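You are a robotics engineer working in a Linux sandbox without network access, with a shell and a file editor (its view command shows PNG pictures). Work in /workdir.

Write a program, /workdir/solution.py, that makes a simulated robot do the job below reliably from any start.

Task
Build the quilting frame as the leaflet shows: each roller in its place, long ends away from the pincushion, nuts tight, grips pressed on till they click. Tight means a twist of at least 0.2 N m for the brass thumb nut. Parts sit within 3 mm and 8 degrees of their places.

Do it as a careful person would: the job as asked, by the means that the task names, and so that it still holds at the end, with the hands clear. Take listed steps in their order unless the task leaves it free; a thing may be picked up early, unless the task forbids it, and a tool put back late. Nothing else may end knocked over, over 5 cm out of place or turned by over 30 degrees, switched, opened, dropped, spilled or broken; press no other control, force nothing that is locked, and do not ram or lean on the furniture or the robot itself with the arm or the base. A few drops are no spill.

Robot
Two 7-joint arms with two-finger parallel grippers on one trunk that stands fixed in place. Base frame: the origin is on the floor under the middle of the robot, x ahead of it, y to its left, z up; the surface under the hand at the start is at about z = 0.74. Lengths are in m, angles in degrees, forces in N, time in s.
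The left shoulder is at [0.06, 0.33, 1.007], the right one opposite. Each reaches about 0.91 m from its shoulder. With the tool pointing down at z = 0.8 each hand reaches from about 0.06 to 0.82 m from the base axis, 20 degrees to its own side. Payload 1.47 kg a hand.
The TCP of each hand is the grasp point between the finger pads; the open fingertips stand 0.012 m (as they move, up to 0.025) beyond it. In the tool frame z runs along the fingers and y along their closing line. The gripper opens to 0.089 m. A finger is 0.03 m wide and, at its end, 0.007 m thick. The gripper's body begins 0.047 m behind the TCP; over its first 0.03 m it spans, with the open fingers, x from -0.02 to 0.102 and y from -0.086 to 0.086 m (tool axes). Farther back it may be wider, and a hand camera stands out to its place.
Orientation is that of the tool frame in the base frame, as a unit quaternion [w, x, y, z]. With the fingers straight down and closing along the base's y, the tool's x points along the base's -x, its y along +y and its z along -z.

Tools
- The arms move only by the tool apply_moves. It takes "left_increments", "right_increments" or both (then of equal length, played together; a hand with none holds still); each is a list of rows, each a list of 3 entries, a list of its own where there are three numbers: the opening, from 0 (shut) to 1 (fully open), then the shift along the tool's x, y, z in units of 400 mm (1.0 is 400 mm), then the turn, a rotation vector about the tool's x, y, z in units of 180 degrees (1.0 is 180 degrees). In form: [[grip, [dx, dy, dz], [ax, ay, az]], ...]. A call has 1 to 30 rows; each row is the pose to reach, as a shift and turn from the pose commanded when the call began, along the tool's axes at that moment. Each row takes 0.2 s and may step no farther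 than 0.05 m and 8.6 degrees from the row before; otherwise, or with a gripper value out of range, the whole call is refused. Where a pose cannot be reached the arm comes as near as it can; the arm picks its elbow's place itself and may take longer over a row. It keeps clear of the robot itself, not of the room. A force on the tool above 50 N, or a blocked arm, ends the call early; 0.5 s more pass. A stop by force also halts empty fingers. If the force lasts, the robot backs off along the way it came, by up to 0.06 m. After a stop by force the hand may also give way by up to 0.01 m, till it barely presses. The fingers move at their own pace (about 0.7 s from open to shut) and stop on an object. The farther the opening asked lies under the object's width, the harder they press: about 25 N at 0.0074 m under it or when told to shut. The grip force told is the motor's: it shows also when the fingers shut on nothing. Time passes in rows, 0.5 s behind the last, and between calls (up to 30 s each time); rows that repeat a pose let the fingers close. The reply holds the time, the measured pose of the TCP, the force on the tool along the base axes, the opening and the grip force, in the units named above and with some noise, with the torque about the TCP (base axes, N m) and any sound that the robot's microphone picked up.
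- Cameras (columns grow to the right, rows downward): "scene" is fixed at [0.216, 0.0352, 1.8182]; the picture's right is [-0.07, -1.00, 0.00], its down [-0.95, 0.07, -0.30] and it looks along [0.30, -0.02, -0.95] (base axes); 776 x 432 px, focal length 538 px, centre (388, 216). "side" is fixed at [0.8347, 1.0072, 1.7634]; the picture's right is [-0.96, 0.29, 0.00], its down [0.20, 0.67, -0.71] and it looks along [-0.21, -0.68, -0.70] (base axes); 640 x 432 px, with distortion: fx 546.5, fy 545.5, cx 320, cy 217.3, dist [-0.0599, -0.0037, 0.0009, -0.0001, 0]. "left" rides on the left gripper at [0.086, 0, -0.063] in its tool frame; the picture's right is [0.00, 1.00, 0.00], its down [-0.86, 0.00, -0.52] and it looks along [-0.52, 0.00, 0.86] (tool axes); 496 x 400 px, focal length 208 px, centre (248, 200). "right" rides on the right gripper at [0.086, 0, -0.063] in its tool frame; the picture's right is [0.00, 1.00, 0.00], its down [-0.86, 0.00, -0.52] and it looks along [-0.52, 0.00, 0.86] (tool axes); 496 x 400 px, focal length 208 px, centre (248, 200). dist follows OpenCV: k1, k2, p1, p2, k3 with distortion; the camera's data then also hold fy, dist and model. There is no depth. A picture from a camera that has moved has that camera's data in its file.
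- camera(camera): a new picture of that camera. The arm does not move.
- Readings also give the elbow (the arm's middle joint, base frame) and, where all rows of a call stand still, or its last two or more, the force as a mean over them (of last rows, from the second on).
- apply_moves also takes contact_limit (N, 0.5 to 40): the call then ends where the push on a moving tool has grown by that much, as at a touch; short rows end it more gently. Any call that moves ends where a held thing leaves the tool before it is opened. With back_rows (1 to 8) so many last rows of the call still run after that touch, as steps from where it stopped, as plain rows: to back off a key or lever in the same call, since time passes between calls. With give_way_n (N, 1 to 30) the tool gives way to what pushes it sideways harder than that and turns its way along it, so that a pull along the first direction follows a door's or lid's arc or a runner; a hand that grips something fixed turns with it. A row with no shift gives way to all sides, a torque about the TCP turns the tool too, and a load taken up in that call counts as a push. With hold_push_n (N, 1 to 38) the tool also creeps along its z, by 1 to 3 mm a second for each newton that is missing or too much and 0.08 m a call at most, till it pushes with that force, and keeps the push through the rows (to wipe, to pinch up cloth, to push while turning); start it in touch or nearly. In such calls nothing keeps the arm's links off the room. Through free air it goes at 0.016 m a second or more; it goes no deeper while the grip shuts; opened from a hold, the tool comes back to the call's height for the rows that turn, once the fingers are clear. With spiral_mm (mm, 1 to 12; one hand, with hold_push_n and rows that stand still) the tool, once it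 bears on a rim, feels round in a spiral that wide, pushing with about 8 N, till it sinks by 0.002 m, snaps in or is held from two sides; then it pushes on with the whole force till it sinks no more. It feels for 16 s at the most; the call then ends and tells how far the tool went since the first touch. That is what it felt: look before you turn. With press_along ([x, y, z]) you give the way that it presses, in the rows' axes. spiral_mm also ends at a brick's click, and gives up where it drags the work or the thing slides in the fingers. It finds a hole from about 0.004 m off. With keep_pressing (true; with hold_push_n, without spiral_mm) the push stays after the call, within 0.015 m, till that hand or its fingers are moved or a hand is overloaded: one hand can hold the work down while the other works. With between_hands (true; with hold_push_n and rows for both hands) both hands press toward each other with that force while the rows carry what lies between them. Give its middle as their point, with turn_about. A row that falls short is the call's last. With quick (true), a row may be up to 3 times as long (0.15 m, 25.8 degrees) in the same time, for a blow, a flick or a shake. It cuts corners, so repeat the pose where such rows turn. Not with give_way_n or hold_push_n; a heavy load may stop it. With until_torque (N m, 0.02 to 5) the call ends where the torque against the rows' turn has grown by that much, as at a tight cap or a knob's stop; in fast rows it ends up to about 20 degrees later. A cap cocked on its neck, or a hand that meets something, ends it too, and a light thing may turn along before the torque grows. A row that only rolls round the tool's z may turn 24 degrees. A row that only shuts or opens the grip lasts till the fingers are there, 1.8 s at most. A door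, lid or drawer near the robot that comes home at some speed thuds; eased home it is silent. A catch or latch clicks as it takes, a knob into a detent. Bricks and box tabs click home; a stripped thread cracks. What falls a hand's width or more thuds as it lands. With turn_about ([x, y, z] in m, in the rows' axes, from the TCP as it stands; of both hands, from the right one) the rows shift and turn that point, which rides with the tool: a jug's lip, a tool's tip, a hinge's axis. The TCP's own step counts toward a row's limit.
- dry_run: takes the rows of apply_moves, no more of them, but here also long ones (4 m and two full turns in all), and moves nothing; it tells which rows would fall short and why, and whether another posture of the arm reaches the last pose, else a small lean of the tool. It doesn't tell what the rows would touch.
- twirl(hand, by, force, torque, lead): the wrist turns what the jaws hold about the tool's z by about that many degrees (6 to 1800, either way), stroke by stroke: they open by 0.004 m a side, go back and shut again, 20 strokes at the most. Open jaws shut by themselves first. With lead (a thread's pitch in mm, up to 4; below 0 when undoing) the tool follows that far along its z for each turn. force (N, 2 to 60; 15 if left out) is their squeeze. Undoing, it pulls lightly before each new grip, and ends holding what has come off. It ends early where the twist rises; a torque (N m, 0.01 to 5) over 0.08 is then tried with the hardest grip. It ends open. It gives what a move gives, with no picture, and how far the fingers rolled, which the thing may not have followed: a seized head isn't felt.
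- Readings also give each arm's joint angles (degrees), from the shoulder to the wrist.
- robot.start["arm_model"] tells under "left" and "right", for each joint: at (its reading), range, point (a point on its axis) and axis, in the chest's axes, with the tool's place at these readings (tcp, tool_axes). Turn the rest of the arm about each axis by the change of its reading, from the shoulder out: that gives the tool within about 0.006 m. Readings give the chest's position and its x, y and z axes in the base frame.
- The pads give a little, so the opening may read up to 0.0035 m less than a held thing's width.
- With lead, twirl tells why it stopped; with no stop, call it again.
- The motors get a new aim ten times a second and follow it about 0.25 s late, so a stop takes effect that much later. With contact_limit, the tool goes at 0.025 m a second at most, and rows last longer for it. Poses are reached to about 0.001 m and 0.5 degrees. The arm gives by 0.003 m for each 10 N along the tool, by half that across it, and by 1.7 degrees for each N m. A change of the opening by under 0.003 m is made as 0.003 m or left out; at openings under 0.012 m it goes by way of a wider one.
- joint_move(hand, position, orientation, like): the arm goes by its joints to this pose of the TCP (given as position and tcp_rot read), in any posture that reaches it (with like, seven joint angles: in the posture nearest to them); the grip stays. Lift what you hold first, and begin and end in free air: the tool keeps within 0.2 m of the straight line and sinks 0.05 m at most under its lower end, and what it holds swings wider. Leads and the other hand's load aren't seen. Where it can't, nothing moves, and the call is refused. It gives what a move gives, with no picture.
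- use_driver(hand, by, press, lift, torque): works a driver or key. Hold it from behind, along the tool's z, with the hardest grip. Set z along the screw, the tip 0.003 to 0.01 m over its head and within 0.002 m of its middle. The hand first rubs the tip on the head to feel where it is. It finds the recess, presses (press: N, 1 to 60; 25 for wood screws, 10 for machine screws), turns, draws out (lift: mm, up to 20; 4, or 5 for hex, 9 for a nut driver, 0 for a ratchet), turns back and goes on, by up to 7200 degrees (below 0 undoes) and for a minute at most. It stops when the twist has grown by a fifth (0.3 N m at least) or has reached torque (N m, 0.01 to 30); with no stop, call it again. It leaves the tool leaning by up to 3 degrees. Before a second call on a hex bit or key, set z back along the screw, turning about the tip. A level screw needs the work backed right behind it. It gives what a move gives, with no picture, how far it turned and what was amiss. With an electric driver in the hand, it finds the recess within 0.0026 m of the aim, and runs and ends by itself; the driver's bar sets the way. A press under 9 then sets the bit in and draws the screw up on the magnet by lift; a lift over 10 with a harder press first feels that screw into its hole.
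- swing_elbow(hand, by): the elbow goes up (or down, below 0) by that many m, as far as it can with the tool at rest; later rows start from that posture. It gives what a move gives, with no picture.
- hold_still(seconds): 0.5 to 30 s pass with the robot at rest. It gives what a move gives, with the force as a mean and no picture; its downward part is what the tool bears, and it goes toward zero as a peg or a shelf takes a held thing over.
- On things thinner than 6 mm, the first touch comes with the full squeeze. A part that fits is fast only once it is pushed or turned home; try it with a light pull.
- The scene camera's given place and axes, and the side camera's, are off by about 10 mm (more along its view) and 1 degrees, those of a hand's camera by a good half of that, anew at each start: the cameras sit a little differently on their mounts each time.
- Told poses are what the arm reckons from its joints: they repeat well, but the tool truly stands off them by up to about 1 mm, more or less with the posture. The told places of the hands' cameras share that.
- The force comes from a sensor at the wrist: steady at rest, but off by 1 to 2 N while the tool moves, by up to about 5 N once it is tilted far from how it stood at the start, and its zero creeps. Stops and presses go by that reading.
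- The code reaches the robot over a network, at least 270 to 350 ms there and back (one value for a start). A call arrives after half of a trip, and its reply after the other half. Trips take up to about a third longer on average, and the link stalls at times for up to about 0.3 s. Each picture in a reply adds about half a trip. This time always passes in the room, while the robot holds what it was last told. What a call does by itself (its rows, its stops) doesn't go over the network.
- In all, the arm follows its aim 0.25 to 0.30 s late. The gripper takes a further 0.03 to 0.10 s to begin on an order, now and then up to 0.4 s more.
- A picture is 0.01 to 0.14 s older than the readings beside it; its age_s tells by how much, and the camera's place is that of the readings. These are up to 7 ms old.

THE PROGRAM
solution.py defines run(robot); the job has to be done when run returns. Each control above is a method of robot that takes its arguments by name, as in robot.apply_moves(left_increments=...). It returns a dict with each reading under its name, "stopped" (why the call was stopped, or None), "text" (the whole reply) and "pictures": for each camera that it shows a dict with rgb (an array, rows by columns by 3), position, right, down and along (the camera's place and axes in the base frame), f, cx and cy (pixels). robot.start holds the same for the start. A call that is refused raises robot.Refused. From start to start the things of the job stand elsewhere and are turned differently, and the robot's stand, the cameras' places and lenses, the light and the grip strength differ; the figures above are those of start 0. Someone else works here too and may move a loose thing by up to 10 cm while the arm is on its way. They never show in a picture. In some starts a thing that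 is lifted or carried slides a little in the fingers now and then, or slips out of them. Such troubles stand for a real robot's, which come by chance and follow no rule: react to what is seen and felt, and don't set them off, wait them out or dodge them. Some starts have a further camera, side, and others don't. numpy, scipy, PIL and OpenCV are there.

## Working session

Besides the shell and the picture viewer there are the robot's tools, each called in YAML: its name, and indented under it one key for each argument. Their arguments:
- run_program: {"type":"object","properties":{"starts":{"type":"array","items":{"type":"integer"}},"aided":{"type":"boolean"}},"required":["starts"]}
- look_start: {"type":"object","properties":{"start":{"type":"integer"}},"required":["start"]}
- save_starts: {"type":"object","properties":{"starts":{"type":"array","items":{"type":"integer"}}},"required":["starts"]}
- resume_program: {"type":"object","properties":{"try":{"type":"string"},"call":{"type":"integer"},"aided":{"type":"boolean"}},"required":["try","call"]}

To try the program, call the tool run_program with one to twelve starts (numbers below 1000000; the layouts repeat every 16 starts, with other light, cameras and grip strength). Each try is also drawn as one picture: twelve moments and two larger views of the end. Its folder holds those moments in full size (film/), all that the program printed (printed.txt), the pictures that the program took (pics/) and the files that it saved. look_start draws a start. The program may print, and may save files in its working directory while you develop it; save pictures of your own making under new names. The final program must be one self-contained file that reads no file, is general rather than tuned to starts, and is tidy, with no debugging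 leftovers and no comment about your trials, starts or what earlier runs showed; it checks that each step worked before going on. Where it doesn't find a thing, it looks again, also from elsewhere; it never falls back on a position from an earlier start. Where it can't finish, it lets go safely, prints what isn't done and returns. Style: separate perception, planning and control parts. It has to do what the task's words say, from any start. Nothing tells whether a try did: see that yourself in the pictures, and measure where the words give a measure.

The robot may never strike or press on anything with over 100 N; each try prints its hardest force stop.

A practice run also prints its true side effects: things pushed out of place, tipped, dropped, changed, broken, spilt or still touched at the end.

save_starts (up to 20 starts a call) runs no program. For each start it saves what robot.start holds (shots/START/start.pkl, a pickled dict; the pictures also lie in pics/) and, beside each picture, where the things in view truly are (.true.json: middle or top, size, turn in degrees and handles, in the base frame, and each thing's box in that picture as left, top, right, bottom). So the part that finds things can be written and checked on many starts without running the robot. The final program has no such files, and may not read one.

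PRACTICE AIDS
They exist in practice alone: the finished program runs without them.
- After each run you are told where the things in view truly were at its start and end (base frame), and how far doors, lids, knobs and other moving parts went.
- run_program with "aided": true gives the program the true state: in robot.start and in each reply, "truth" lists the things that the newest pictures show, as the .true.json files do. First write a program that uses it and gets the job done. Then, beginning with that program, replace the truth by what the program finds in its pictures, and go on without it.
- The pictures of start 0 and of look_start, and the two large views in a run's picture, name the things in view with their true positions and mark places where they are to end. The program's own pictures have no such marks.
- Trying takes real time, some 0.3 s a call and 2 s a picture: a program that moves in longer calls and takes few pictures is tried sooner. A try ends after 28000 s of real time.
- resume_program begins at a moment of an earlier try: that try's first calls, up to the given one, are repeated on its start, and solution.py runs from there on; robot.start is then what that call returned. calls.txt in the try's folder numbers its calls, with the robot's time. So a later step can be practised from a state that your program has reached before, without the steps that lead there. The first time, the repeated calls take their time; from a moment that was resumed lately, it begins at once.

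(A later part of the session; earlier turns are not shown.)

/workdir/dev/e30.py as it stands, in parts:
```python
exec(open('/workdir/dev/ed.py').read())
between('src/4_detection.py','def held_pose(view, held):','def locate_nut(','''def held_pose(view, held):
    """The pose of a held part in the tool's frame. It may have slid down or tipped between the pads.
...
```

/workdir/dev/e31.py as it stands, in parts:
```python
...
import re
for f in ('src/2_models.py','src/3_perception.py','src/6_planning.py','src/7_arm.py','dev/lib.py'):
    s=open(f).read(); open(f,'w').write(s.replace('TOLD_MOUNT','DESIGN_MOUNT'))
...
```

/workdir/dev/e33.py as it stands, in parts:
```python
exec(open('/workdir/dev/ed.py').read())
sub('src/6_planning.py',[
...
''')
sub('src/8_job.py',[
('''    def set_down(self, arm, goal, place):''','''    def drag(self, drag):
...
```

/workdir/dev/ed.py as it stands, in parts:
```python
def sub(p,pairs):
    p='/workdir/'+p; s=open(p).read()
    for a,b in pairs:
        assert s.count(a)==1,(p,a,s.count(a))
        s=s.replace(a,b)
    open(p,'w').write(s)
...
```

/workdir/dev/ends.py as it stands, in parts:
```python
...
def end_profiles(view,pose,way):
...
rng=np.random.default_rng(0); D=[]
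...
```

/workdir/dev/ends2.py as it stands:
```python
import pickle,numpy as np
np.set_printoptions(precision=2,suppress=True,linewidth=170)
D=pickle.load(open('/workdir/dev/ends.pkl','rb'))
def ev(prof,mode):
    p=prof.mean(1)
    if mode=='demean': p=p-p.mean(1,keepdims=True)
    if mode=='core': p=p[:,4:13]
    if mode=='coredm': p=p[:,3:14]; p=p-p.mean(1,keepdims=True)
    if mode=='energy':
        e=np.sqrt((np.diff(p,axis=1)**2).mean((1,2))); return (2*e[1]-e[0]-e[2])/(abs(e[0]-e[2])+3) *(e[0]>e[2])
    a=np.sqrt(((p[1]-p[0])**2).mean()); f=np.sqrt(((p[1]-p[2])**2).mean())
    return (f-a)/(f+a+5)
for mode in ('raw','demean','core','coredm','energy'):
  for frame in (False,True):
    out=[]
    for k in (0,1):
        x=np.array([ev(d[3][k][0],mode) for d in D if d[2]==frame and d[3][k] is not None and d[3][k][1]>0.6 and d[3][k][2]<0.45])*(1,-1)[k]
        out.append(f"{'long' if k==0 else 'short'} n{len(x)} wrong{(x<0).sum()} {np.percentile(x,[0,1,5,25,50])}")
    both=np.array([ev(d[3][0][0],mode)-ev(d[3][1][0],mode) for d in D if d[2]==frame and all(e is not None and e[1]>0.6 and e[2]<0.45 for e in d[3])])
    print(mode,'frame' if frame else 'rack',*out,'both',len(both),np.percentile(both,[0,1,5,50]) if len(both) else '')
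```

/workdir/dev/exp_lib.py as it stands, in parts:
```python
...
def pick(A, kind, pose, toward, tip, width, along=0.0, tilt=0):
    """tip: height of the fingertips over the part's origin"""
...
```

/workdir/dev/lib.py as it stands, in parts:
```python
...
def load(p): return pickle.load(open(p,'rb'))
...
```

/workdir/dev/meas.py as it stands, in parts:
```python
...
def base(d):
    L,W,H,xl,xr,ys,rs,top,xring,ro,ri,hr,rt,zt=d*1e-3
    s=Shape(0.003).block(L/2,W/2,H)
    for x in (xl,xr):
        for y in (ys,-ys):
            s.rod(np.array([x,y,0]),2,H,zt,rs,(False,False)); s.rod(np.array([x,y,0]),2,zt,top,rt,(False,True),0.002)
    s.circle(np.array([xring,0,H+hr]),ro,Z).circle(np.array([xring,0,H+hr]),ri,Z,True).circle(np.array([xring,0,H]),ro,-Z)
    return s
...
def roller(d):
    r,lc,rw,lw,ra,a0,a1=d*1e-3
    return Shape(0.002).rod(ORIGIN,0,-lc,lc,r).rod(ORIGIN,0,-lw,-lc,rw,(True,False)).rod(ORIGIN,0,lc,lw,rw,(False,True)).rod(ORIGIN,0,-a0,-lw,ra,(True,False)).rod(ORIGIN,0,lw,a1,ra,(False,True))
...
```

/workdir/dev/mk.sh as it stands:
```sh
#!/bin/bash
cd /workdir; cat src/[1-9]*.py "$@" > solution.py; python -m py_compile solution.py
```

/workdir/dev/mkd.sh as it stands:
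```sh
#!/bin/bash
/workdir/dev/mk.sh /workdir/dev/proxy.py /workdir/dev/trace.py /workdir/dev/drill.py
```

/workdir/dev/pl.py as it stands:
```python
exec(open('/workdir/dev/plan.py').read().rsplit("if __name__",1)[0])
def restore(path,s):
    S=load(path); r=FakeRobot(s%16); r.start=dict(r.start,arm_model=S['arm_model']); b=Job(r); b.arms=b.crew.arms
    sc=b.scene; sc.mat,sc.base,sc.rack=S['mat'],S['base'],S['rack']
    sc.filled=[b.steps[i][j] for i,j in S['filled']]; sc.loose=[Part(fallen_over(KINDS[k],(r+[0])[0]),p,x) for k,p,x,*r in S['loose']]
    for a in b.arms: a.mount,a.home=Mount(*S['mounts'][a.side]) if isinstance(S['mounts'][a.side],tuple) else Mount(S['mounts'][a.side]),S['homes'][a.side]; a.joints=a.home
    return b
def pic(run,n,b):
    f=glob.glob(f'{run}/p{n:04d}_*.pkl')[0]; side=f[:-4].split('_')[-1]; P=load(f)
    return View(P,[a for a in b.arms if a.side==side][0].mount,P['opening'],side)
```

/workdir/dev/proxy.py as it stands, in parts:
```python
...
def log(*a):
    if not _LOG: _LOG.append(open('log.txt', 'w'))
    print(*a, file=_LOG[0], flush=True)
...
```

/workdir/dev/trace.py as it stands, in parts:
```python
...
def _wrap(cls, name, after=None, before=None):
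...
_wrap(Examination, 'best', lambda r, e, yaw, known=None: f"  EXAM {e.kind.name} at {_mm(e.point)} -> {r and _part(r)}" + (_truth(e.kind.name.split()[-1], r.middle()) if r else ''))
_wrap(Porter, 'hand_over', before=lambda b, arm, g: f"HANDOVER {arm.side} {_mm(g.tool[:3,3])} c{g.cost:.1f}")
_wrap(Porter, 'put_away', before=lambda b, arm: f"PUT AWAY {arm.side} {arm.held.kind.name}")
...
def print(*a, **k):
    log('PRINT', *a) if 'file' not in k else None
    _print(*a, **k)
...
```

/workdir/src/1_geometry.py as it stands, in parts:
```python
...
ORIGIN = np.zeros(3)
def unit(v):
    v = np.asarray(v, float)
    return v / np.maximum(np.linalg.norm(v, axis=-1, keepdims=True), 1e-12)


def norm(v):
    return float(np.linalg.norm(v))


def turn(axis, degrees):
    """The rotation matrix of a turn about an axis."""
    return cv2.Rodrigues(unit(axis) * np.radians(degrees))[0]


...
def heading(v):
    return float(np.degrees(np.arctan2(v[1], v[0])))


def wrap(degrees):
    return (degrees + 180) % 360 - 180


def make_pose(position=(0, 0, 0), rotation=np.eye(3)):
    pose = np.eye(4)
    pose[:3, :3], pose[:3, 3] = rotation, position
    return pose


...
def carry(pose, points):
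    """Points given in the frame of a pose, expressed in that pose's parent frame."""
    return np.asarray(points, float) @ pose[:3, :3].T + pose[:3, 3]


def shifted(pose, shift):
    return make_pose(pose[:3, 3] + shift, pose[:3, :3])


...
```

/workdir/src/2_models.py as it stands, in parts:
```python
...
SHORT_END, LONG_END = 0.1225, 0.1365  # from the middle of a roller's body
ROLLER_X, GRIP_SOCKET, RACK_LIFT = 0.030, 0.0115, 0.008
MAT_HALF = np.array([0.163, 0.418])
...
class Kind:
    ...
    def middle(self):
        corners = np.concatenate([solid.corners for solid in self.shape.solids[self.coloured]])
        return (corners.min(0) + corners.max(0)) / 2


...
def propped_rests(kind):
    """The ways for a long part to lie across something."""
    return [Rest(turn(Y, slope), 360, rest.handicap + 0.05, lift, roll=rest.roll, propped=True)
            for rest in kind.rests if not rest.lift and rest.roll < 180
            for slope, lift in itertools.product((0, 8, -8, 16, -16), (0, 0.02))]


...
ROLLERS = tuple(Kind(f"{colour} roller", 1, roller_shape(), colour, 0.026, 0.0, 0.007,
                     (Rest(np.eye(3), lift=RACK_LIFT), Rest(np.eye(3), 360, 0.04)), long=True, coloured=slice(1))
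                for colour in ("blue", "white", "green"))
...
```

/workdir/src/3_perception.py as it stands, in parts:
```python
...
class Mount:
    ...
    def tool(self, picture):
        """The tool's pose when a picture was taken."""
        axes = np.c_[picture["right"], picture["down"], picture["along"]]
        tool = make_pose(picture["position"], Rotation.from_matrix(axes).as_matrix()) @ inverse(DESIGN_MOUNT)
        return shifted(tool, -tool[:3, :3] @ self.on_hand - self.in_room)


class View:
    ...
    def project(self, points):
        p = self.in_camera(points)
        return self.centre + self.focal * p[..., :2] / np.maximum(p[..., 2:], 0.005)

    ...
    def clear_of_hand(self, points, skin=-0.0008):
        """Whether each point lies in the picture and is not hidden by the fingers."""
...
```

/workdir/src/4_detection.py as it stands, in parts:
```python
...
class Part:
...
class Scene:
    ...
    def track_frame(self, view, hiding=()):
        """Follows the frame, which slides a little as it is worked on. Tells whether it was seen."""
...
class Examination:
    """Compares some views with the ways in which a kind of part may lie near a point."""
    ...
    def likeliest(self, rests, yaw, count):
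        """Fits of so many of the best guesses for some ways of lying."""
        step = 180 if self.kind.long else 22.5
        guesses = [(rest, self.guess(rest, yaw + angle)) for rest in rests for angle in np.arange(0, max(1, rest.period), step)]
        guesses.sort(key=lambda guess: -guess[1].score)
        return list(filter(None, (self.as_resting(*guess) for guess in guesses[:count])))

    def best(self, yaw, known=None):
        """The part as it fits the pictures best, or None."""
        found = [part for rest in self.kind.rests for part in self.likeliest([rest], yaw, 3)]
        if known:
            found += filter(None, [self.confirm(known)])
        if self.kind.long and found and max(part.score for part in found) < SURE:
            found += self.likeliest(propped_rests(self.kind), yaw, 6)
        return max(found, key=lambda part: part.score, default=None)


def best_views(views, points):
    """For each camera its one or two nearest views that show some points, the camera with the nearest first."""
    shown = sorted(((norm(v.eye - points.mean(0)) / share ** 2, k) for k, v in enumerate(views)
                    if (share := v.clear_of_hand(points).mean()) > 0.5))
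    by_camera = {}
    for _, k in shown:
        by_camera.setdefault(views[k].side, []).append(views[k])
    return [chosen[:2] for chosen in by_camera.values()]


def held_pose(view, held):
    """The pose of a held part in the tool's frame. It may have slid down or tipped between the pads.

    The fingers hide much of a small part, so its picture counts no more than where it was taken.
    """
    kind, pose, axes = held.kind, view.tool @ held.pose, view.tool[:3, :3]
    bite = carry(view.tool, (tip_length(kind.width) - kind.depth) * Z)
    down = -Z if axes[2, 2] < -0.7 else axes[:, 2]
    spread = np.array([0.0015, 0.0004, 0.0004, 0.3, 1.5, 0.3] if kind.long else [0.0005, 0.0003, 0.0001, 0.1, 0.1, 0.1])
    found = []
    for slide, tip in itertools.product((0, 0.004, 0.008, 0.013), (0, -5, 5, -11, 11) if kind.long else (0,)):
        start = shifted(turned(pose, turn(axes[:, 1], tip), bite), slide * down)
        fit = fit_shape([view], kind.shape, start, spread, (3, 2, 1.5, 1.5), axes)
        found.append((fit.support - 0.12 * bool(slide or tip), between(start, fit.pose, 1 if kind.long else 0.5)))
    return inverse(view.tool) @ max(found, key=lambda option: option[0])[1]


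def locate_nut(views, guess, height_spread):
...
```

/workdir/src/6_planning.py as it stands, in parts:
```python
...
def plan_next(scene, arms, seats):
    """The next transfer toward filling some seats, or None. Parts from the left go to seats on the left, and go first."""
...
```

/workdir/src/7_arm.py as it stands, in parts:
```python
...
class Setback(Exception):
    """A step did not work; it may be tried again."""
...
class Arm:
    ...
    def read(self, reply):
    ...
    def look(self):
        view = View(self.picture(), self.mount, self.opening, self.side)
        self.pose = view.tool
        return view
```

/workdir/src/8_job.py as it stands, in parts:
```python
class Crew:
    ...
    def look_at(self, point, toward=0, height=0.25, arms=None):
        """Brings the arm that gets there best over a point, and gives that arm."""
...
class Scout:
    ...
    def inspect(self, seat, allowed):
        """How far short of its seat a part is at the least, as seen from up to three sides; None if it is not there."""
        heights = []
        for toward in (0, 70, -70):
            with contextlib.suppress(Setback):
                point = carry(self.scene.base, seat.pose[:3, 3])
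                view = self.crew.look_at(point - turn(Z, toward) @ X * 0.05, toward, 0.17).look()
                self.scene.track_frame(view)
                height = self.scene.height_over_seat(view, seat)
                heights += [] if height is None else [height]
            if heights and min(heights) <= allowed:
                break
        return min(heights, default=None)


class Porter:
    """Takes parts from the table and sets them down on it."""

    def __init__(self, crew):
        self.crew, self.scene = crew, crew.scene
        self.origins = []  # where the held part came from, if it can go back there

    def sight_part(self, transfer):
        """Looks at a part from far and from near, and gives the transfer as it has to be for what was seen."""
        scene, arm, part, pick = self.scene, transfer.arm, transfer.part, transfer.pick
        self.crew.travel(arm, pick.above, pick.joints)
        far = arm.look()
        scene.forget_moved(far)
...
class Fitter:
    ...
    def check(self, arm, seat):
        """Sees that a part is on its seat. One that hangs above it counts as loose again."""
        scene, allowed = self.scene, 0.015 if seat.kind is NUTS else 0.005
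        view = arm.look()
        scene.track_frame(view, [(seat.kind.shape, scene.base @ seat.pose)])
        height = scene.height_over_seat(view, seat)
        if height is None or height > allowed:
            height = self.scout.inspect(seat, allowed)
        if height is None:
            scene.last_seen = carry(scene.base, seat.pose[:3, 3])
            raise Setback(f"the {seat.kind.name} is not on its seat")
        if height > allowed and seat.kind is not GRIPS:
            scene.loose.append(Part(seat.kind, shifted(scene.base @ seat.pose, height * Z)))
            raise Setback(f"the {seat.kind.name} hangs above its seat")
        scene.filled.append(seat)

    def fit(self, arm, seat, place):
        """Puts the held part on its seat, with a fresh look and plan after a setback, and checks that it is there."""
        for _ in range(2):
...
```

View /workdir/pics/t.png

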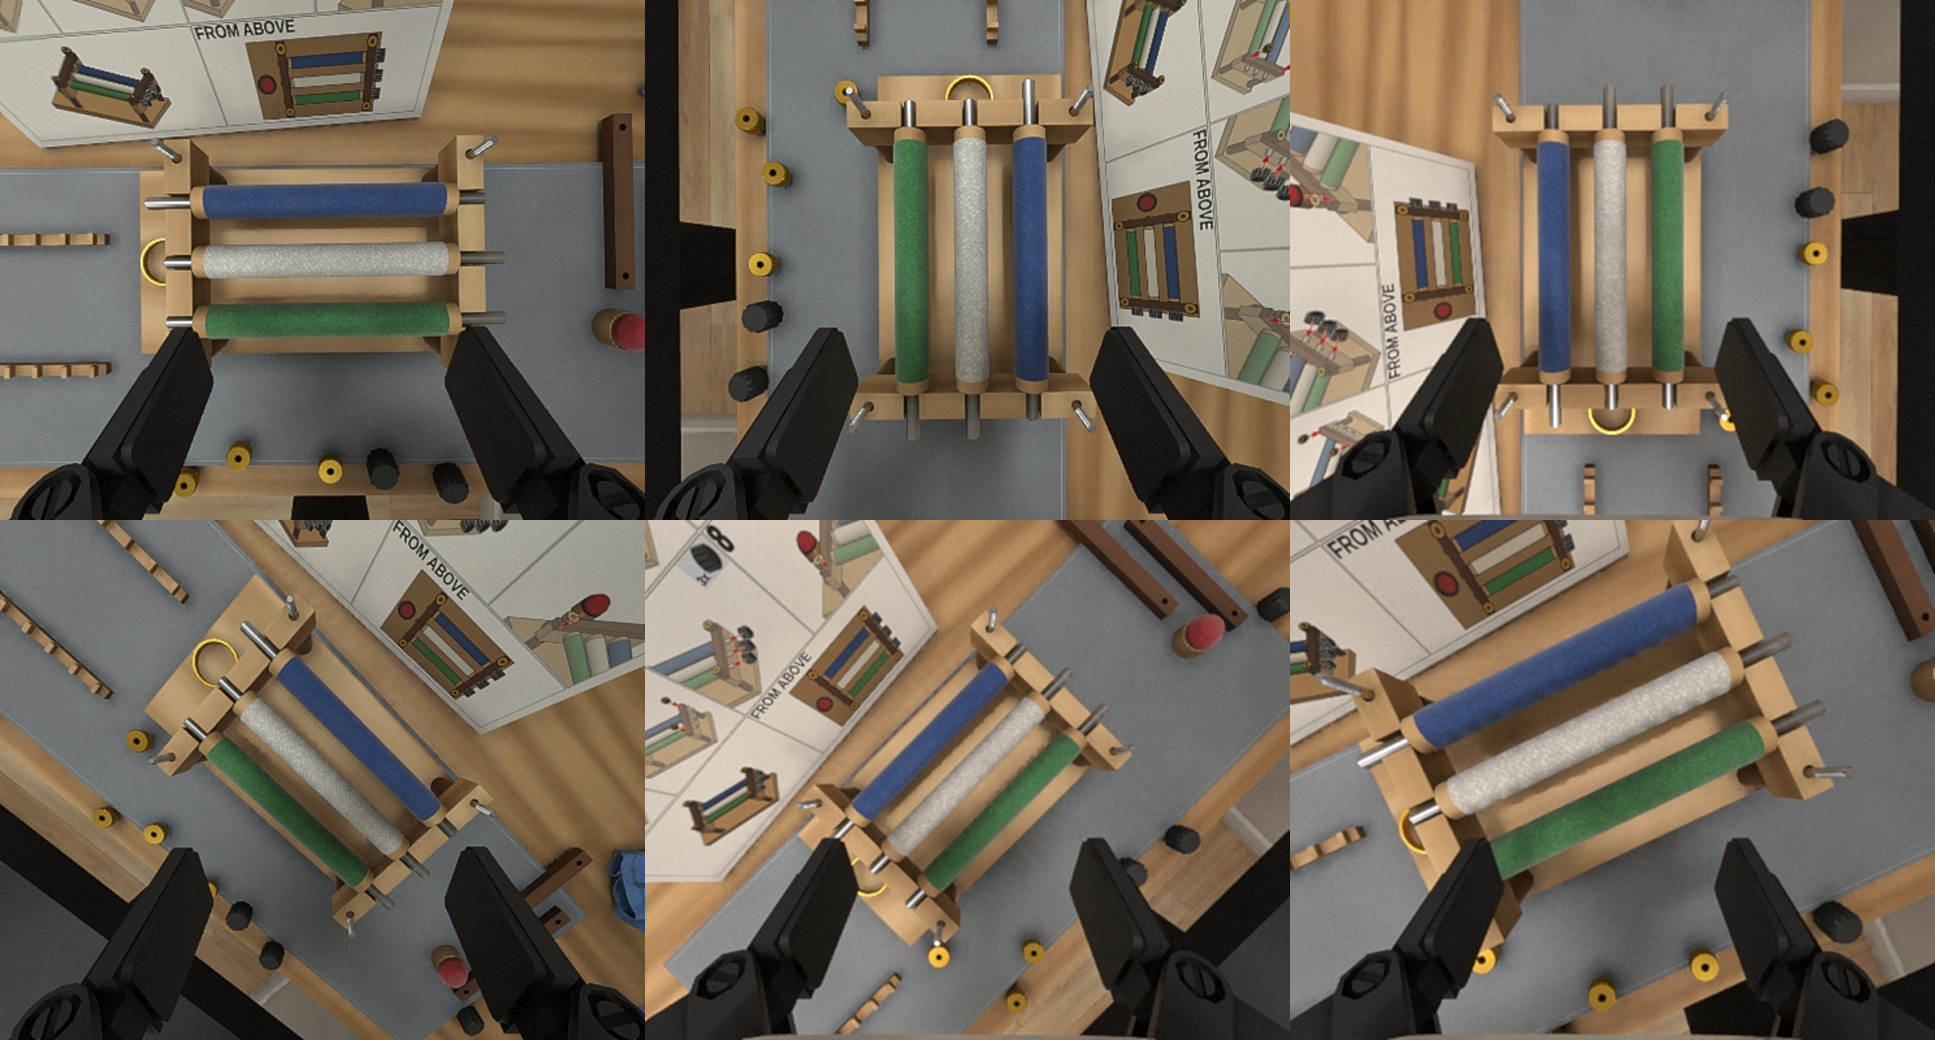

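```bash
cd /workdir; cat > dev/ends3.py <<'E'
exec(open('/workdir/dev/ends.py').read().split('rng=')[0])
exec(open('/workdir/dev/ends2.py').read().split('for mode in')[0])
run='runs/034_start216'; rng=np.random.default_rng(0)
for f in sorted(glob.glob(run+'/p0*.pkl')):
    n=int(f.split('/')[-1][1:5]); b=restore(f'{run}/s{n:04d}.pkl',216); v=pic(run,n,b)
    for k,seat in enumerate(b.steps[2]):
        pose=b.scene.base@seat.pose
        if k==0: pose=pose@make_pose(ORIGIN,turn(Z,180))
        E=[end_profiles(v,pose,w) for w in (1,-1)]
        print(n,k,*[f"{m} {np.array([np.nan if e is None else ev(e[0],m)*s for e,s in zip(E,(1,-1))])}" for m in ('raw','core','coredm','energy')])
E
python3 dev/ends3.py
```

```text
235 0 raw [0.06 0.73] core [0.26 0.67] coredm [0.22 0.82] energy [0.45 0.89]
235 1 raw [-0.33  0.39] core [-0.    0.48] coredm [0.04 0.72] energy [-0.25  0.85]
235 2 raw [nan nan] core [nan nan] coredm [nan nan] energy [nan nan]
237 0 raw [0.1 0.7] core [0.31 0.7 ] coredm [0.31 0.68] energy [0.65 0.85]
237 1 raw [-0.33  0.39] core [-0.13  0.46] coredm [0.11 0.75] energy [-0.19  0.89]
237 2 raw [-0.45  0.17] core [-0.31  0.19] coredm [-0.12  0.85] energy [-0.33  0.92]
240 0 raw [0.04 0.81] core [0.28 0.77] coredm [0.39 0.81] energy [0.61 0.88]
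240 1 raw [-0.36  0.31] core [-0.15  0.4 ] coredm [0.13 0.74] energy [-0.24  0.91]
240 2 raw [-0.37  0.14] core [0.04 0.17] coredm [-0.33  0.76] energy [-0.31  0.93]
243 0 raw [0.08  nan] core [0.23  nan] coredm [0.38  nan] energy [0.58  nan]
243 1 raw [-0.26  0.15] core [-0.04  0.18] coredm [-0.29  0.52] energy [-0.31  0.97]
243 2 raw [-0.34  0.87] core [-0.08  0.87] coredm [-0.47  0.83] energy [-0.31  0.92]
246 0 raw [ nan 0.75] core [ nan 0.68] coredm [nan 0.8] energy [ nan 0.86]
246 1 raw [-0.43   nan] core [-0.22   nan] coredm [-0. nan] energy [-0.3  nan]
246 2 raw [-0.46  0.59] core [-0.14  0.6 ] coredm [-0.3   0.81] energy [-0.37  0.91]
248 0 raw [0.01 0.81] core [0.3  0.78] coredm [0.18 0.85] energy [0.76 0.87]
248 1 raw [-0.46  0.21] core [-0.22  0.28] coredm [-0.41  0.5 ] energy [-0.48  0.74]
248 2 raw [-0.42   nan] core [-0.18   nan] coredm [-0.23   nan] energy [-0.45   nan]
251 0 raw [0.   0.74] core [0.19 0.61] coredm [0.17 0.77] energy [0.49 0.86]
251 1 raw [-0.46  0.03] core [-0.06  0.06] coredm [0.04 0.65] energy [-0.27  0.86]
251 2 raw [-0.46  0.83] core [-0.12  0.86] coredm [-0.22  0.82] energy [-0.26  0.89]
```

```bash
cd /workdir; cat > dev/ends4.py <<'E'
exec(open('/workdir/dev/ends.py').read().split('rng=')[0])
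D=pickle.load(open('/workdir/dev/ends.pkl','rb'))
run='runs/034_start216'; rng=np.random.default_rng(0); F=[]
for f in sorted(glob.glob(run+'/p0*.pkl')):
    n=int(f.split('/')[-1][1:5]); b=restore(f'{run}/s{n:04d}.pkl',216); v=pic(run,n,b)
    for k,seat in enumerate(b.steps[2]):
      for _ in range(8):
        pose=shifted(b.scene.base@seat.pose,rng.normal(0,0.0008,3))
        if k==0: pose=pose@make_pose(ORIGIN,turn(Z,180))
        F.append(('f',n,2,[end_profiles(v,pose,w) for w in (1,-1)],pose))
def en(prof,w):
    p=prof.mean(1)[:,w:17-w]; return np.sqrt((np.diff(p,axis=1)**2).mean((1,2)))
def m1(prof,w=1,c=2):
    e=en(prof,w); return (e[1]-e[2])/(e[1]+e[2]+c)
def m2(prof,w=1,c=2):
    e=en(prof,w); return np.log(e[1]+c)/2
def m3(prof,w=1,c=2):
    p=prof.mean(1)[:,w:17-w]; d=np.sqrt((np.diff(p[1]-p[2],axis=0)**2).mean()); return np.log(d+c)/2
for name,m in (('ratio',m1),('ratio c1',lambda p:m1(p,1,1)),('ratio w2',lambda p:m1(p,2,1)),('plain',m2),('diff',m3)):
  for frame,S in ((False,D),(True,D),(2,F)):
    out=[]
    for k in (0,1):
        x=np.array([m(d[3][k][0]) for d in S if d[2]==frame and d[3][k] is not None and d[3][k][1]>0.6 and d[3][k][2]<0.45])
        out.append(f"{'long' if k==0 else 'short'} n{len(x)} {np.percentile(x,[0,1,5,50] if k==0 else [50,95,99,100]).round(2)}")
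    both=np.array([m(d[3][0][0])-m(d[3][1][0]) for d in S if d[2]==frame and all(e is not None and e[1]>0.6 and e[2]<0.45 for e in d[3])])
    print(name,frame,*out,'both',len(both),np.percentile(both,[0,1,5,50]).round(2) if len(both) else '')
E
python3 dev/ends4.py
```

```text
ratio False long n463 [0.18 0.41 0.65 0.88] short n1322 [0.03 0.32 0.52 0.65] both 189 [-0.11  0.26  0.49  0.79]
ratio True long n125 [-0.1  -0.07  0.06  0.55] short n43 [-0.34  0.12  0.17  0.2 ] both 0 
ratio 2 long n152 [0.63 0.64 0.65 0.74] short n136 [0.02 0.4  0.52 0.53] both 128 [0.11 0.13 0.27 0.73]
ratio c1 False long n463 [0.19 0.44 0.71 0.91] short n1322 [0.04 0.4  0.62 0.75] both 189 [-0.19  0.18  0.49  0.81]
ratio c1 True long n125 [-0.1  -0.07  0.06  0.56] short n43 [-0.42  0.15  0.21  0.25] both 0 
ratio c1 2 long n152 [0.71 0.72 0.74 0.81] short n136 [0.03 0.46 0.58 0.6 ] both 128 [0.11 0.15 0.28 0.81]
ratio w2 False long n463 [0.2  0.49 0.73 0.91] short n1322 [0.04 0.43 0.65 0.76] both 189 [-0.03  0.17  0.47  0.81]
ratio w2 True long n125 [-0.14 -0.08  0.06  0.61] short n43 [-0.37  0.16  0.21  0.24] both 0 
ratio w2 2 long n152 [0.72 0.73 0.74 0.82] short n136 [0.03 0.47 0.58 0.62] both 128 [0.1  0.16 0.28 0.81]
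plain False long n463 [0.92 0.98 1.1  1.69] short n1322 [0.51 0.85 1.01 1.33] both 189 [0.3  0.43 0.49 1.07]
plain True long n125 [1.22 1.27 1.37 1.64] short n43 [0.52 0.72 0.81 0.87] both 0 
plain 2 long n152 [0.95 0.99 1.01 1.15] short n136 [0.53 0.95 1.03 1.05] both 128 [0.03 0.06 0.13 0.54]
diff False long n463 [0.93 0.99 1.09 1.68] short n1322 [0.56 0.94 1.16 1.39] both 189 [0.29 0.34 0.45 1.01]
diff True long n125 [1.24 1.35 1.39 1.69] short n43 [0.79 1.15 1.33 1.33] both 0 
diff 2 long n152 [0.95 0.99 1.01 1.15] short n136 [0.54 1.08 1.16 1.19] both 128 [-0.14 -0.09 -0.01  0.53]
```

```bash
cd /workdir; rm dev/resume.txt; python3 - <<'E'
exec(open('/workdir/dev/ed.py').read())
sub('src/4_detection.py',[
("""            found += self.likeliest(propped_rests(self.kind), yaw, 6)
        return max(found, key=lambda part: part.score, default=None)
""","""            found += self.likeliest(propped_rests(self.kind), yaw, 6)
        best = max(found, key=lambda part: part.score, default=None)
        return self.pointed(best, known) if best and self.kind in ROLLERS else best

    def pointed(self, roller, known):
        \"\"\"A roller, turned end for end if it lies the other way round. Its two ways fit its outline nearly alike.\"\"\"
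        expected = 0.2 * known.pose[:3, 0] @ roller.pose[:3, 0] if known else 0
        return roller if long_end_evidence(self.views, roller.pose) + expected >= 0 else replace(roller, pose=roller.pose @ END_FOR_END)


def long_end_evidence(views, pose):
    \"\"\"Above zero if a roller's long end lies where its pose has it, below zero if at the other end.

    Just past the short end's length a picture is either as streaked as on the axle or as plain as farther out.
    \"\"\"
    evidence = 0.0
    for view, way in itertools.product(views, (1, -1)):
        axis = way * pose[:3, 0]
        end = pose[:3, 3] + SHORT_END * axis
        ray = unit(end - view.eye)
        across = np.cross(ray, axis)
        bulge = 0.004 * abs(ray @ axis) / norm(across)  # of the end's face in a slanting view
        stretches = np.add.outer((-0.012, 0.003 + bulge / 2, 0.018 + bulge), np.linspace(0, 0.008, 7))
        points = end + stretches.reshape(-1, 1, 1) * axis + np.linspace(-0.008, 0.008, 17)[:, None] * unit(across)
        if norm(across) > 0.6 and norm(end - view.eye) < 0.45 and view.clear_of_hand(points.reshape(-1, 3)).all():
            profiles = cv2.remap(view.smooth, np.float32(view.project(points)), None, cv2.INTER_LINEAR).reshape(3, 7, 17, 3).mean(1)
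            on_axle, in_doubt, beyond = np.sqrt((np.diff(profiles, axis=1) ** 2).mean((1, 2)))
            if on_axle > beyond:
                evidence += way * (2 * in_doubt - on_axle - beyond) / (on_axle - beyond + 3)
    return evidence
"""),
])
sub('src/2_models.py',[("ROLLER_X, GRIP_SOCKET,","END_FOR_END = make_pose(ORIGIN, turn(Z, 180))\nROLLER_X, GRIP_SOCKET,")])
sub('src/8_job.py',[
("""        return min(heights, default=None)

""","""        return min(heights, default=None)

    def lies_reversed(self, seat):
        \"\"\"Whether a seated roller has its long end toward the ring, as seen from up to three sides.\"\"\"
        scene, evidence = self.scene, 0
        for toward in (0, 180, 90):
            with contextlib.suppress(Setback):
                view = self.crew.look_at(carry(scene.base, seat.pose[:3, 3]), wrap(heading(scene.base[:3, 0]) + toward), 0.22).look()
                scene.track_frame(view, [(seat.kind.shape, scene.base @ seat.pose)])
                evidence += long_end_evidence([view], scene.base @ seat.pose)
            if evidence > 0:
                break
        return evidence < -2

"""),
("""Sees that a part is on its seat. One that hangs above it counts as loose again.""","""Sees that a part is on its seat. One that hangs above it or lies the wrong way round counts as loose again."""),
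("""            raise Setback(f"the {seat.kind.name} hangs above its seat")
""","""            raise Setback(f"the {seat.kind.name} hangs above its seat")
        if seat.kind in ROLLERS and self.scout.lies_reversed(seat):
            scene.loose.append(Part(seat.kind, scene.base @ seat.pose @ END_FOR_END))
            raise Setback(f"the {seat.kind.name} lies the wrong way round")
"""),
])
sub('dev/trace.py',[("_wrap(Porter, 'hand_over'","_wrap(None, 'long_end_evidence', lambda r, views, pose: f\"  ENDS {r:.2f} h{heading(pose[:3,0]):.0f} z{pose[2,3]:.3f}\")\n_wrap(Porter, 'hand_over'")])
E
cat dev/drill.py; grep -n "def plan_next" -B2 -A50 src/6_planning.py; grep -n "class Room" -A75 src/6_planning.py
```

```text
_START = int(_os.getcwd().split('start')[-1]) if 'start' in _os.getcwd() else 0
def _drill(job):
    _JOB.append(job)
    rng = np.random.default_rng(_START)
    job.scout.survey()
    scene, arms = job.scene, job.crew.arms
    kinds = [CHEEKS, NUTS, ROLLERS[_START % 3], BARS, GRIPS, PINCUSHION, LEGS, CHEEKS, NUTS, ROLLERS[(_START + 1) % 3]]
    k0 = (_START // 16) % 7
    for kind in kinds[k0:] + kinds[:k0]:
        if _ROBOT[0].t > 1250: break
        seats = [s for ss in job.steps for s in ss if s.kind is kind]; st = {}
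        def drop():
            tr = job.next_transfer(seats); job.porter.take(tr); arm = tr.arm
            if arm.held.kind.upright is not kind: return job.porter.put_away(arm)
            axis = (arm.pose @ arm.held.pose)[:3, 0] if kind.long else turn(Z, rng.uniform(0, 360)) @ X
            angle = rng.choice([-1, 1]) * rng.uniform(25, 40) if kind in (CHEEKS, BARS) else rng.uniform(-30, 30)
            arm.move(shifted(turned(arm.pose, turn(axis, angle), carry(arm.pose, arm.held.middle())), 0.01 * Z), wait=2)
            scene.last_seen = carry(arm.pose, arm.held.middle()); arm.held = None
            st['others'] = [p.middle() for p in scene.loose if p.kind.upright is kind]
            log('DRILL DROP', kind.name, _mm(scene.last_seen), round(angle))
            arm.shift(unit((scene.base[:3, 3] - arm.pose[:3, 3]) * (1, 1, 0)) * rng.uniform(0.005, 0.05), step=0.012, opening=FULL_OPENING, wait=5)
        if not job.persist(drop, lambda: 'others' in st, 3): log('DRILL NO DROP', kind.name); job.empty_hands(); continue
        def target():
            mine = [p for p in scene.loose if p.kind.upright is kind and all(norm(p.middle() - m) > 0.012 for m in st['others'])]
            return mine[0] if mine else None
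        def recover():
            job.scout.search({kind}, False)
            if target() is None: job.scout.search({kind}, True)
            part = target()
            if part is None: raise Impasse('drill: not found')
            log(_save(), 'DRILL FOUND', _part(part), _truth(kind.name.split()[-1], part.middle()))
            room, goal = Room(scene, part), seat_goal(scene, seats[0])
            tr = plan_transfer(room, arms, part, goal) or plan_relay(room, arms, part, goal) or plan_clearing(scene, arms, part) or plan_aside(scene, arms, part) or plan_drag(scene, arms, part)
            if tr is None:
                scene.last_seen = part.middle(); scene.loose.remove(part); raise Impasse('drill: no plan')
            if isinstance(tr, Drag): log('DRILL DRAG', _d(tr.pick)); return job.porter.drag(tr)
            log(f"DRILL PLAN {_part(tr.part)} {'seat' if tr.goal.seat else 'RELAY'} {tr.arm.side} {_d(tr.pick)} > {_d(tr.place)}")
            place = job.porter.take(tr)
            if place.onward: job.porter.hand_over(tr.arm, place)
            elif tr.goal.seat:
                held_pose(tr.arm.look(), tr.arm.held); job.porter.put_away(tr.arm); st['ok'] = 1
            else:
                job.porter.set_down(tr.arm, tr.goal, place)
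                if tr.part is not part and tr.part.kind.upright is kind: st['others'].append(scene.loose[-1].middle())
        t0 = _ROBOT[0].t
        log('DRILL', 'OK' if job.persist(recover, lambda: 'ok' in st, 6) else 'FAILED', kind.name, round(_ROBOT[0].t - t0))
        with contextlib.suppress(Setback): job.empty_hands()
if _START >= 900000: Job.build = _drill



def _drag_drill(job):
    _JOB.append(job); job.scout.survey()
    scene, arms = job.scene, job.crew.arms
    def drag(kind, near=None):
        job.scout.search({kind}, False)
        parts = sorted((p for p in scene.loose if p.kind.upright is kind), key=lambda p: norm(p.middle() - (near if near is not None else scene.mat[:3, 3])))
        tr = plan_drag(scene, arms, parts[0]); at = parts[0].middle()
        log('DRAG', _part(parts[0]), tr and _d(tr.pick), tr and _mm(tr.goal.pose[:3, 3] - tr.part.pose[:3, 3]))
        try:
            job.porter.drag(tr)
        except Setback as e: log('DRAG SETBACK', e); job.crew.come_clear()
        tr.arm.look(); log('DRAGGED', _truth(kind.name.split()[-1], at))
        return at
    def flip(kind):
        job.scout.search({kind}, False)
        part = min((p for p in scene.loose if p.kind is kind and p.pose[2, 2] > 0.9), key=lambda p: abs(p.middle()[1] - 0.1))
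        for rest, drop in ((kind.rests[1], 0.016), (kind.rests[2], 0.010)):
            room = Room(scene, part); picks = possible_picks(room, part)
            spots = (replace(s, drop=drop) for s in spots_for(room, kind, 0.1, 40, [rest]))
            tr = next(filter(None, (plan_transfer(room, arms, part, s, picks=picks) for s in spots)), None)
            if tr is None: return log('FLIP none')
            job.porter.set_down(tr.arm, tr.goal, job.porter.take(tr)); part = scene.loose[-1]
            tr.arm.rise(); tr.arm.look(); log('FLIPPED', _d(tr.pick), _d(tr.place), _truth(kind.name, part.middle()))
        seats = [s for ss in job.steps for s in ss if s.kind is kind]; st = {}
        others = [p for p in scene.loose if p.kind is kind and p is not part]
        def back():
            job.scout.search({kind}, False)
            part = [p for p in scene.loose if p.kind is kind and all(norm(p.middle() - o.middle()) > 0.012 for o in others)][0]
            room, goal = Room(scene, part), seat_goal(scene, seats[0])
            tr = plan_transfer(room, arms, part, goal) or plan_relay(room, arms, part, goal) or plan_aside(scene, arms, part)
            log(f"BACK PLAN {_part(tr.part)} {'seat' if tr.goal.seat else 'RELAY'} {tr.arm.side} {_d(tr.pick)} > {_d(tr.place)}")
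            place = job.porter.take(tr)
            if tr.goal.seat: job.porter.put_away(tr.arm); st['ok'] = 1
            else: job.porter.set_down(tr.arm, tr.goal, place)
            at = scene.loose[-1].middle(); tr.arm.rise(); tr.arm.look(); log('BACK', _truth(kind.name, at))
        log('BACK', job.persist(back, lambda: 'ok' in st, 7))
    todo = [lambda: drag(NUTS), lambda: drag(BARS), lambda: drag(GRIPS), lambda: drag(LEGS, drag(LEGS)), lambda: drag(CHEEKS)] if _START % 2 else [lambda: flip(NUTS), lambda: flip(GRIPS), lambda: flip(NUTS)]
    for f in todo:
        try: f()
        except Exception: log(_tb.format_exc()); job.empty_hands()
if 800000 <= _START < 900000: Job.build = _drag_drill
458-
459-
460:def plan_next(scene, arms, seats):
461-    """The next transfer toward filling some seats, or None. Parts from the left go to seats on the left, and go first."""
462-    options = []
463-    for kind in dict.fromkeys(seat.kind for seat in seats):
464-        parts = sorted((part for part in scene.loose if part.kind.upright is kind), key=lambda part: -part.middle()[1])
465-        goals = sorted((seat_goal(scene, seat) for seat in seats if seat.kind is kind), key=lambda goal: -goal.pose[1, 3])
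466-        for (i, part), (j, goal) in itertools.product(enumerate(parts), enumerate(goals)):
467-            options.append((scene.misses_near(part.middle()) + (i != j) / 2, part, goal))
468-    options = [option[1:] for option in sorted(options, key=lambda option: option[0])]
469-    best = None
470-    for planner, count, good_enough in ((plan_transfer, 8, 9), (plan_relay, 3, 18)):
471-        for part, goal in options[:count]:
472-            if best is None or best.cost > good_enough:
473-                transfer = planner(Room(scene, part), arms, part, goal)
474-                best = transfer if transfer and (best is None or transfer.cost < best.cost) else best
475-    fallbacks = (planner(scene, arms, part) for planner in (plan_clearing, plan_aside, plan_drag) for part in dict(options))
476-    return best or next(filter(None, fallbacks), None)
477-
478-
479-def aligned(tool, held, target):
480-    """The tool's pose, turned as little as can be, with the held part at a target."""
481-    axis = 0 if held.kind.long else 2
482-    now, wanted = tool[:3, :3] @ held.pose[:3, axis], target[:3, axis]
483-    rotation = shortest_turn(now, wanted * np.sign(now @ wanted)) @ tool[:3, :3]
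484-    return make_pose(carry(target, held.kind.middle) - rotation @ carry(held.pose, held.kind.middle), rotation)
485-
486-
487-def first_look(tool, held, way):
488-    """A pose over a seat, with the part just higher than the studs and so far aside that it does not hide them."""
489-    if held.kind is GRIPS:
490-        aside = 0.03 * way
491-    elif held.kind in (CHEEKS, BARS):
492-        aside = 0.017 * tool[:3, 1]
493-    else:
494-        aside = -0.022 * unit(np.cross(tool[:3, 1], -Z)) * (held.kind in (LEGS, NUTS))
495-    lowest = carry(tool, np.r_[carry(held.pose, part_points(held.kind)), hand_points(held.kind.width)])[:, 2].min()
496-    return shifted(tool, aside + (MAT + STUD_TOP + 0.008 - lowest) * Z)
497-
498-
499-def plan_home(room, arm):
500-    """A posture out of the other arm's way."""
501-    poses = [make_pose((0.33, y * arm.kinematics.outward, 1.08), tool_rotation(0, 10)) for y in (0.42, 0.38, 0.34, 0.30, 0.26)]
502-    postures = [room.posture(arm, pose) for pose in poses if room.free_space(pose[:3, 3]) > 0.17]
503-    return min(((cost + 0.3 * k, joints) for k, (cost, joints) in enumerate(postures)), key=lambda option: option[0])[1]
504-
505-
506-def plan_look(room, arm, point, toward, height):
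507-    """The cost, the pose and the posture with which a hand camera sees a point from a height above it."""
508-    options = []
509-    for swing, tilt in itertools.product((0, 25, -25, 50, -50, 80, -80), (31, 20, 10, 0)):
510-        rotation = tool_rotation(toward + swing, tilt)
60:class Room:
61-    """What the hands and the arms have to keep clear of. Grips on the frame leave room for each other by design."""
62-
63-    def __init__(self, scene, *without):
64-        self.scene, self.grid = scene, scene.grid(0.0015)
65-        things = [(BASE, scene.base)] + ([] if scene.rack is None else [(RACK, scene.rack)])
66-        things += [(part.kind.shape, part.pose) for part in scene.loose if part not in without]
67-        things += [(seat.kind.shape, scene.base @ seat.pose) for seat in scene.filled if seat not in without and seat.kind is not GRIPS]
68-        layers = [layer for shape, pose in things for solid in shape.solids for layer in terraces(solid, pose)]
69-        tops = np.zeros(self.grid.size, np.float32)
70-        for height, points in sorted(layers + terraces(RING, scene.base), key=lambda layer: layer[0]):
71-            self.grid.paint(tops, points, height)
72-        cells = self.grid.points(0)
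73-        ground = np.float32(np.maximum(scene.ground(cells, 0.002), np.minimum(MAT, scene.ground(cells, 0.006))) + 0.0015)
74-        self.heights = np.stack([np.maximum(ground, cv2.dilate(tops, disc(round(m / self.grid.cell))) + m / 2) for m in MARGINS], -1)
75-
76-    def free_space(self, points):
77-        """The distance from the leaflet, which leans back behind the mat, and from the wall to the mat's right."""
78-        x, y, z = np.moveaxis(carry(inverse(self.scene.mat), points), -1, 0)
79-        leaflet = np.maximum(0.9 * (MAT_HALF[0] + 0.005 + 0.45 * z - x), np.abs(y) - 0.33)
80-        return np.minimum(leaflet, y + MAT_HALF[1] + 0.2)
81-
82-    def lifts(self, poses, points):
83-        """For each pose and each margin, by how much the points have to be raised to keep that margin."""
84-        lifts = []
85-        for pose in poses:
86-            placed = points @ np.float32(pose[:3, :3].T) + np.float32(pose[:3, 3])
87-            low = placed[placed[:, 2] < max(TRAVEL_HEIGHT + 0.03, placed[:, 2].min() + 0.01)]
88-            lift = (self.heights[self.grid.cells(low)] - low[:, 2:]).max(0)
89-            lifts.append(np.where(self.free_space(placed[::7]).min() < MARGINS, IMPOSSIBLE, lift))
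90-        return np.array(lifts)
91-
92-    def squeeze(self, poses, opening):
93-        """For each pose how far the hand has to be raised to touch nothing, and a cost for how narrow it then is."""
94-        lifts = self.lifts(poses, hand_points(opening))
95-        raised = np.maximum(lifts[:, 0], 0)
96-        return raised, (lifts > raised[:, None] + MARGINS / 2 + 1e-4) @ MARGIN_COSTS
97-
98-    def arm_gaps(self, arm, joints, other_joints):
99-        """How near each posture comes to the room, the things on the table, the shoulders' columns and the other arm."""
100-        centres, radii = arm.kinematics.spheres(joints)
101-        links, link_radii = centres[..., :-2, :], radii[:-2]
102-        beside_frame = np.abs(carry(inverse(self.scene.base), links)[..., :2]) - BOARD_HALF
103-        frame = np.maximum(beside_frame.max(-1), links[..., 2] - MAT - STUD_TOP)
104-        room = np.minimum(np.minimum(self.free_space(links), frame), links[..., 2] - MAT - LEG) - link_radii
105-        from_shoulders = centres[..., 4:, None, :] - np.array([arm.kinematics.shoulder, arm.other.kinematics.shoulder])
106-        from_shoulders[..., 2] = np.maximum(from_shoulders[..., 2], 0)
107-        column = np.linalg.norm(from_shoulders, axis=-1).min(-1) - radii[4:] - 0.085
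108-        others, other_radii = arm.other.kinematics.spheres(other_joints)
109-        apart = np.linalg.norm(centres[..., None, :] - others, axis=-1) - radii[:, None] - other_radii
110-        return np.minimum(np.minimum(room.min(-1), column.min(-1)), apart.min((-1, -2)))
111-
112-    def posture(self, arm, pose, near=None, pull=90.0):
113-        """The cost and the joint angles of the best posture for a pose."""
114-        joints, cost = easy_postures(arm, pose)
115-        if not len(joints):
116-            return IMPOSSIBLE, None
117-        if near is not None:
118-            cost += (((joints - near) / pull) ** 2).sum(1)
119-        likely = np.argsort(cost)[:120:2]
120-        gaps = self.arm_gaps(arm, joints[likely], arm.other.joints if arm.other.engaged else arm.other.home)
121-        cost = cost[likely] + 60 * np.maximum(0, 0.04 - gaps) + IMPOSSIBLE * (gaps < 0.005)
122-        return cost.min(), joints[likely[cost.argmin()]]
123-
124-    def clear_way(self, arm, start, end):
125-        """Whether the arm, its hand and its load keep clear while the joints go straight to other angles."""
126-        way = np.linspace(start, end, 3 + int(np.abs(end - start).max() / 6))
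127-        points = np.float32(np.r_[hand_points(FULL_OPENING)[::5], arm.load_points()])
128-        lifts = self.lifts([arm.kinematics.forward(joints) for joints in way], points)[:, 2]
129-        gaps = self.arm_gaps(arm, way, arm.other.joints)
130-        return lifts[1:-1].max() < max(-0.012, lifts[0]) and gaps[1:].min() > min(0, gaps[0] - 0.005)
131-
132-    def vias(self, arm, end):
133-        """Postures above and nearer to the robot than the straight way to another one."""
134-        first, last, vias = arm.kinematics.forward(arm.joints), arm.kinematics.forward(end), []
135-        for rise, back, share in itertools.product((0.06, 0.13), (0.03, 0.11), (0.5, 0.2, 0.8, 0, 1)):
```

```bash
cd /workdir; cat >> dev/drill.py <<'E'


if 700000 <= _START < 800000:
    _sight = Porter.sight_part; _flipped = []
    def _wrong(self, transfer):
        if transfer.part.kind is ROLLERS[_START % 3] and not _flipped:
            _flipped.append(1); pointed = Examination.pointed; log('DRILL REVERSE')
            Examination.pointed = lambda e, r, k: replace(pointed(e, r, k), pose=pointed(e, r, k).pose @ END_FOR_END)
            try: return _sight(self, transfer)
            finally: Examination.pointed = pointed
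        return _sight(self, transfer)
    Porter.sight_part = _wrong
E
cat > dev/t1.py <<'E'
exec(open('/workdir/dev/pl.py').read())
import re
b=restore('runs/031_start216/s0230.pkl',216); sc=b.scene
for k in range(3):
    seat=b.steps[2][k]; sc.filled.remove(seat); sc.loose.append(Part(seat.kind,sc.base@seat.pose@END_FOR_END))
    tr=plan_next(sc,b.arms,[seat]); print(k,tr and (tr.arm.side,tr.cost,tr.goal.seat is not None,tr.pick.opening,heading(np.cross(tr.pick.tool[:3,1],-Z)),heading(np.cross(tr.place.tool[:3,1],-Z))))
    sc.loose.pop(); sc.filled.append(seat)
out=[]
for run in sorted(glob.glob('runs/031_start*')+glob.glob('runs/028_start*')):
    L=open(run+'/log.txt').read()
    for m in re.finditer(r'STATE (\d+)\nCHOOSE (\w+) roller.*?#(\d+) camera.*?#(\d+) camera',L,re.S):
        b=restore(f'{run}/s{int(m.group(1)):04d}.pkl',int(run.split('start')[1])); sc=b.scene
        part=[p for p in sc.loose if p.kind.colour==m.group(2)][0]; vs=[pic(run,int(m.group(k)),b) for k in (4,3)]
        p=Examination(sc,vs,part.kind,part.middle(),[q for q in sc.loose if q is not part]).best(heading(part.pose[:3,0]),part)
        if p: out.append((round(long_end_evidence(vs,p.pose),2),run[-12:],m.group(2),round(heading(p.pose[:3,0])),round(p.score,2)))
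print(len(out),sorted(out)[:8],[o for o in out if abs(o[3])>5])
E
python3 dev/t1.py
```

```text
0 ('left', np.float64(12.113671451177137), True, 0.034, -89.547064864614, 90.45293513538601)
1 ('left', np.float64(10.841502913075654), True, 0.034, 90.45293513538601, -89.54706486461399)
2 ('left', np.float64(11.49642819308962), True, 0.034, 90.45293513538601, -89.54706486461399)
72 [(np.float32(0.53), '028_start204', 'green', 0, np.float64(0.84)), (np.float32(0.57), '028_start206', 'blue', 0, np.float64(0.71)), (np.float32(0.58), '028_start206', 'green', 0, np.float64(0.82)), (np.float32(0.58), '031_start214', 'green', 0, np.float64(0.85)), (np.float32(0.62), '031_start213', 'blue', 0, np.float64(0.7)), (np.float32(0.66), '031_start221', 'green', 0, np.float64(0.86)), (np.float32(0.67), '028_start203', 'white', 0, 0.65), (np.float32(0.68), '028_start206', 'white', 0, np.float64(0.8))] []
```

```bash
cd /workdir; dev/mkd.sh; cp -r src bak/src_035
```

```text
(no output)
```

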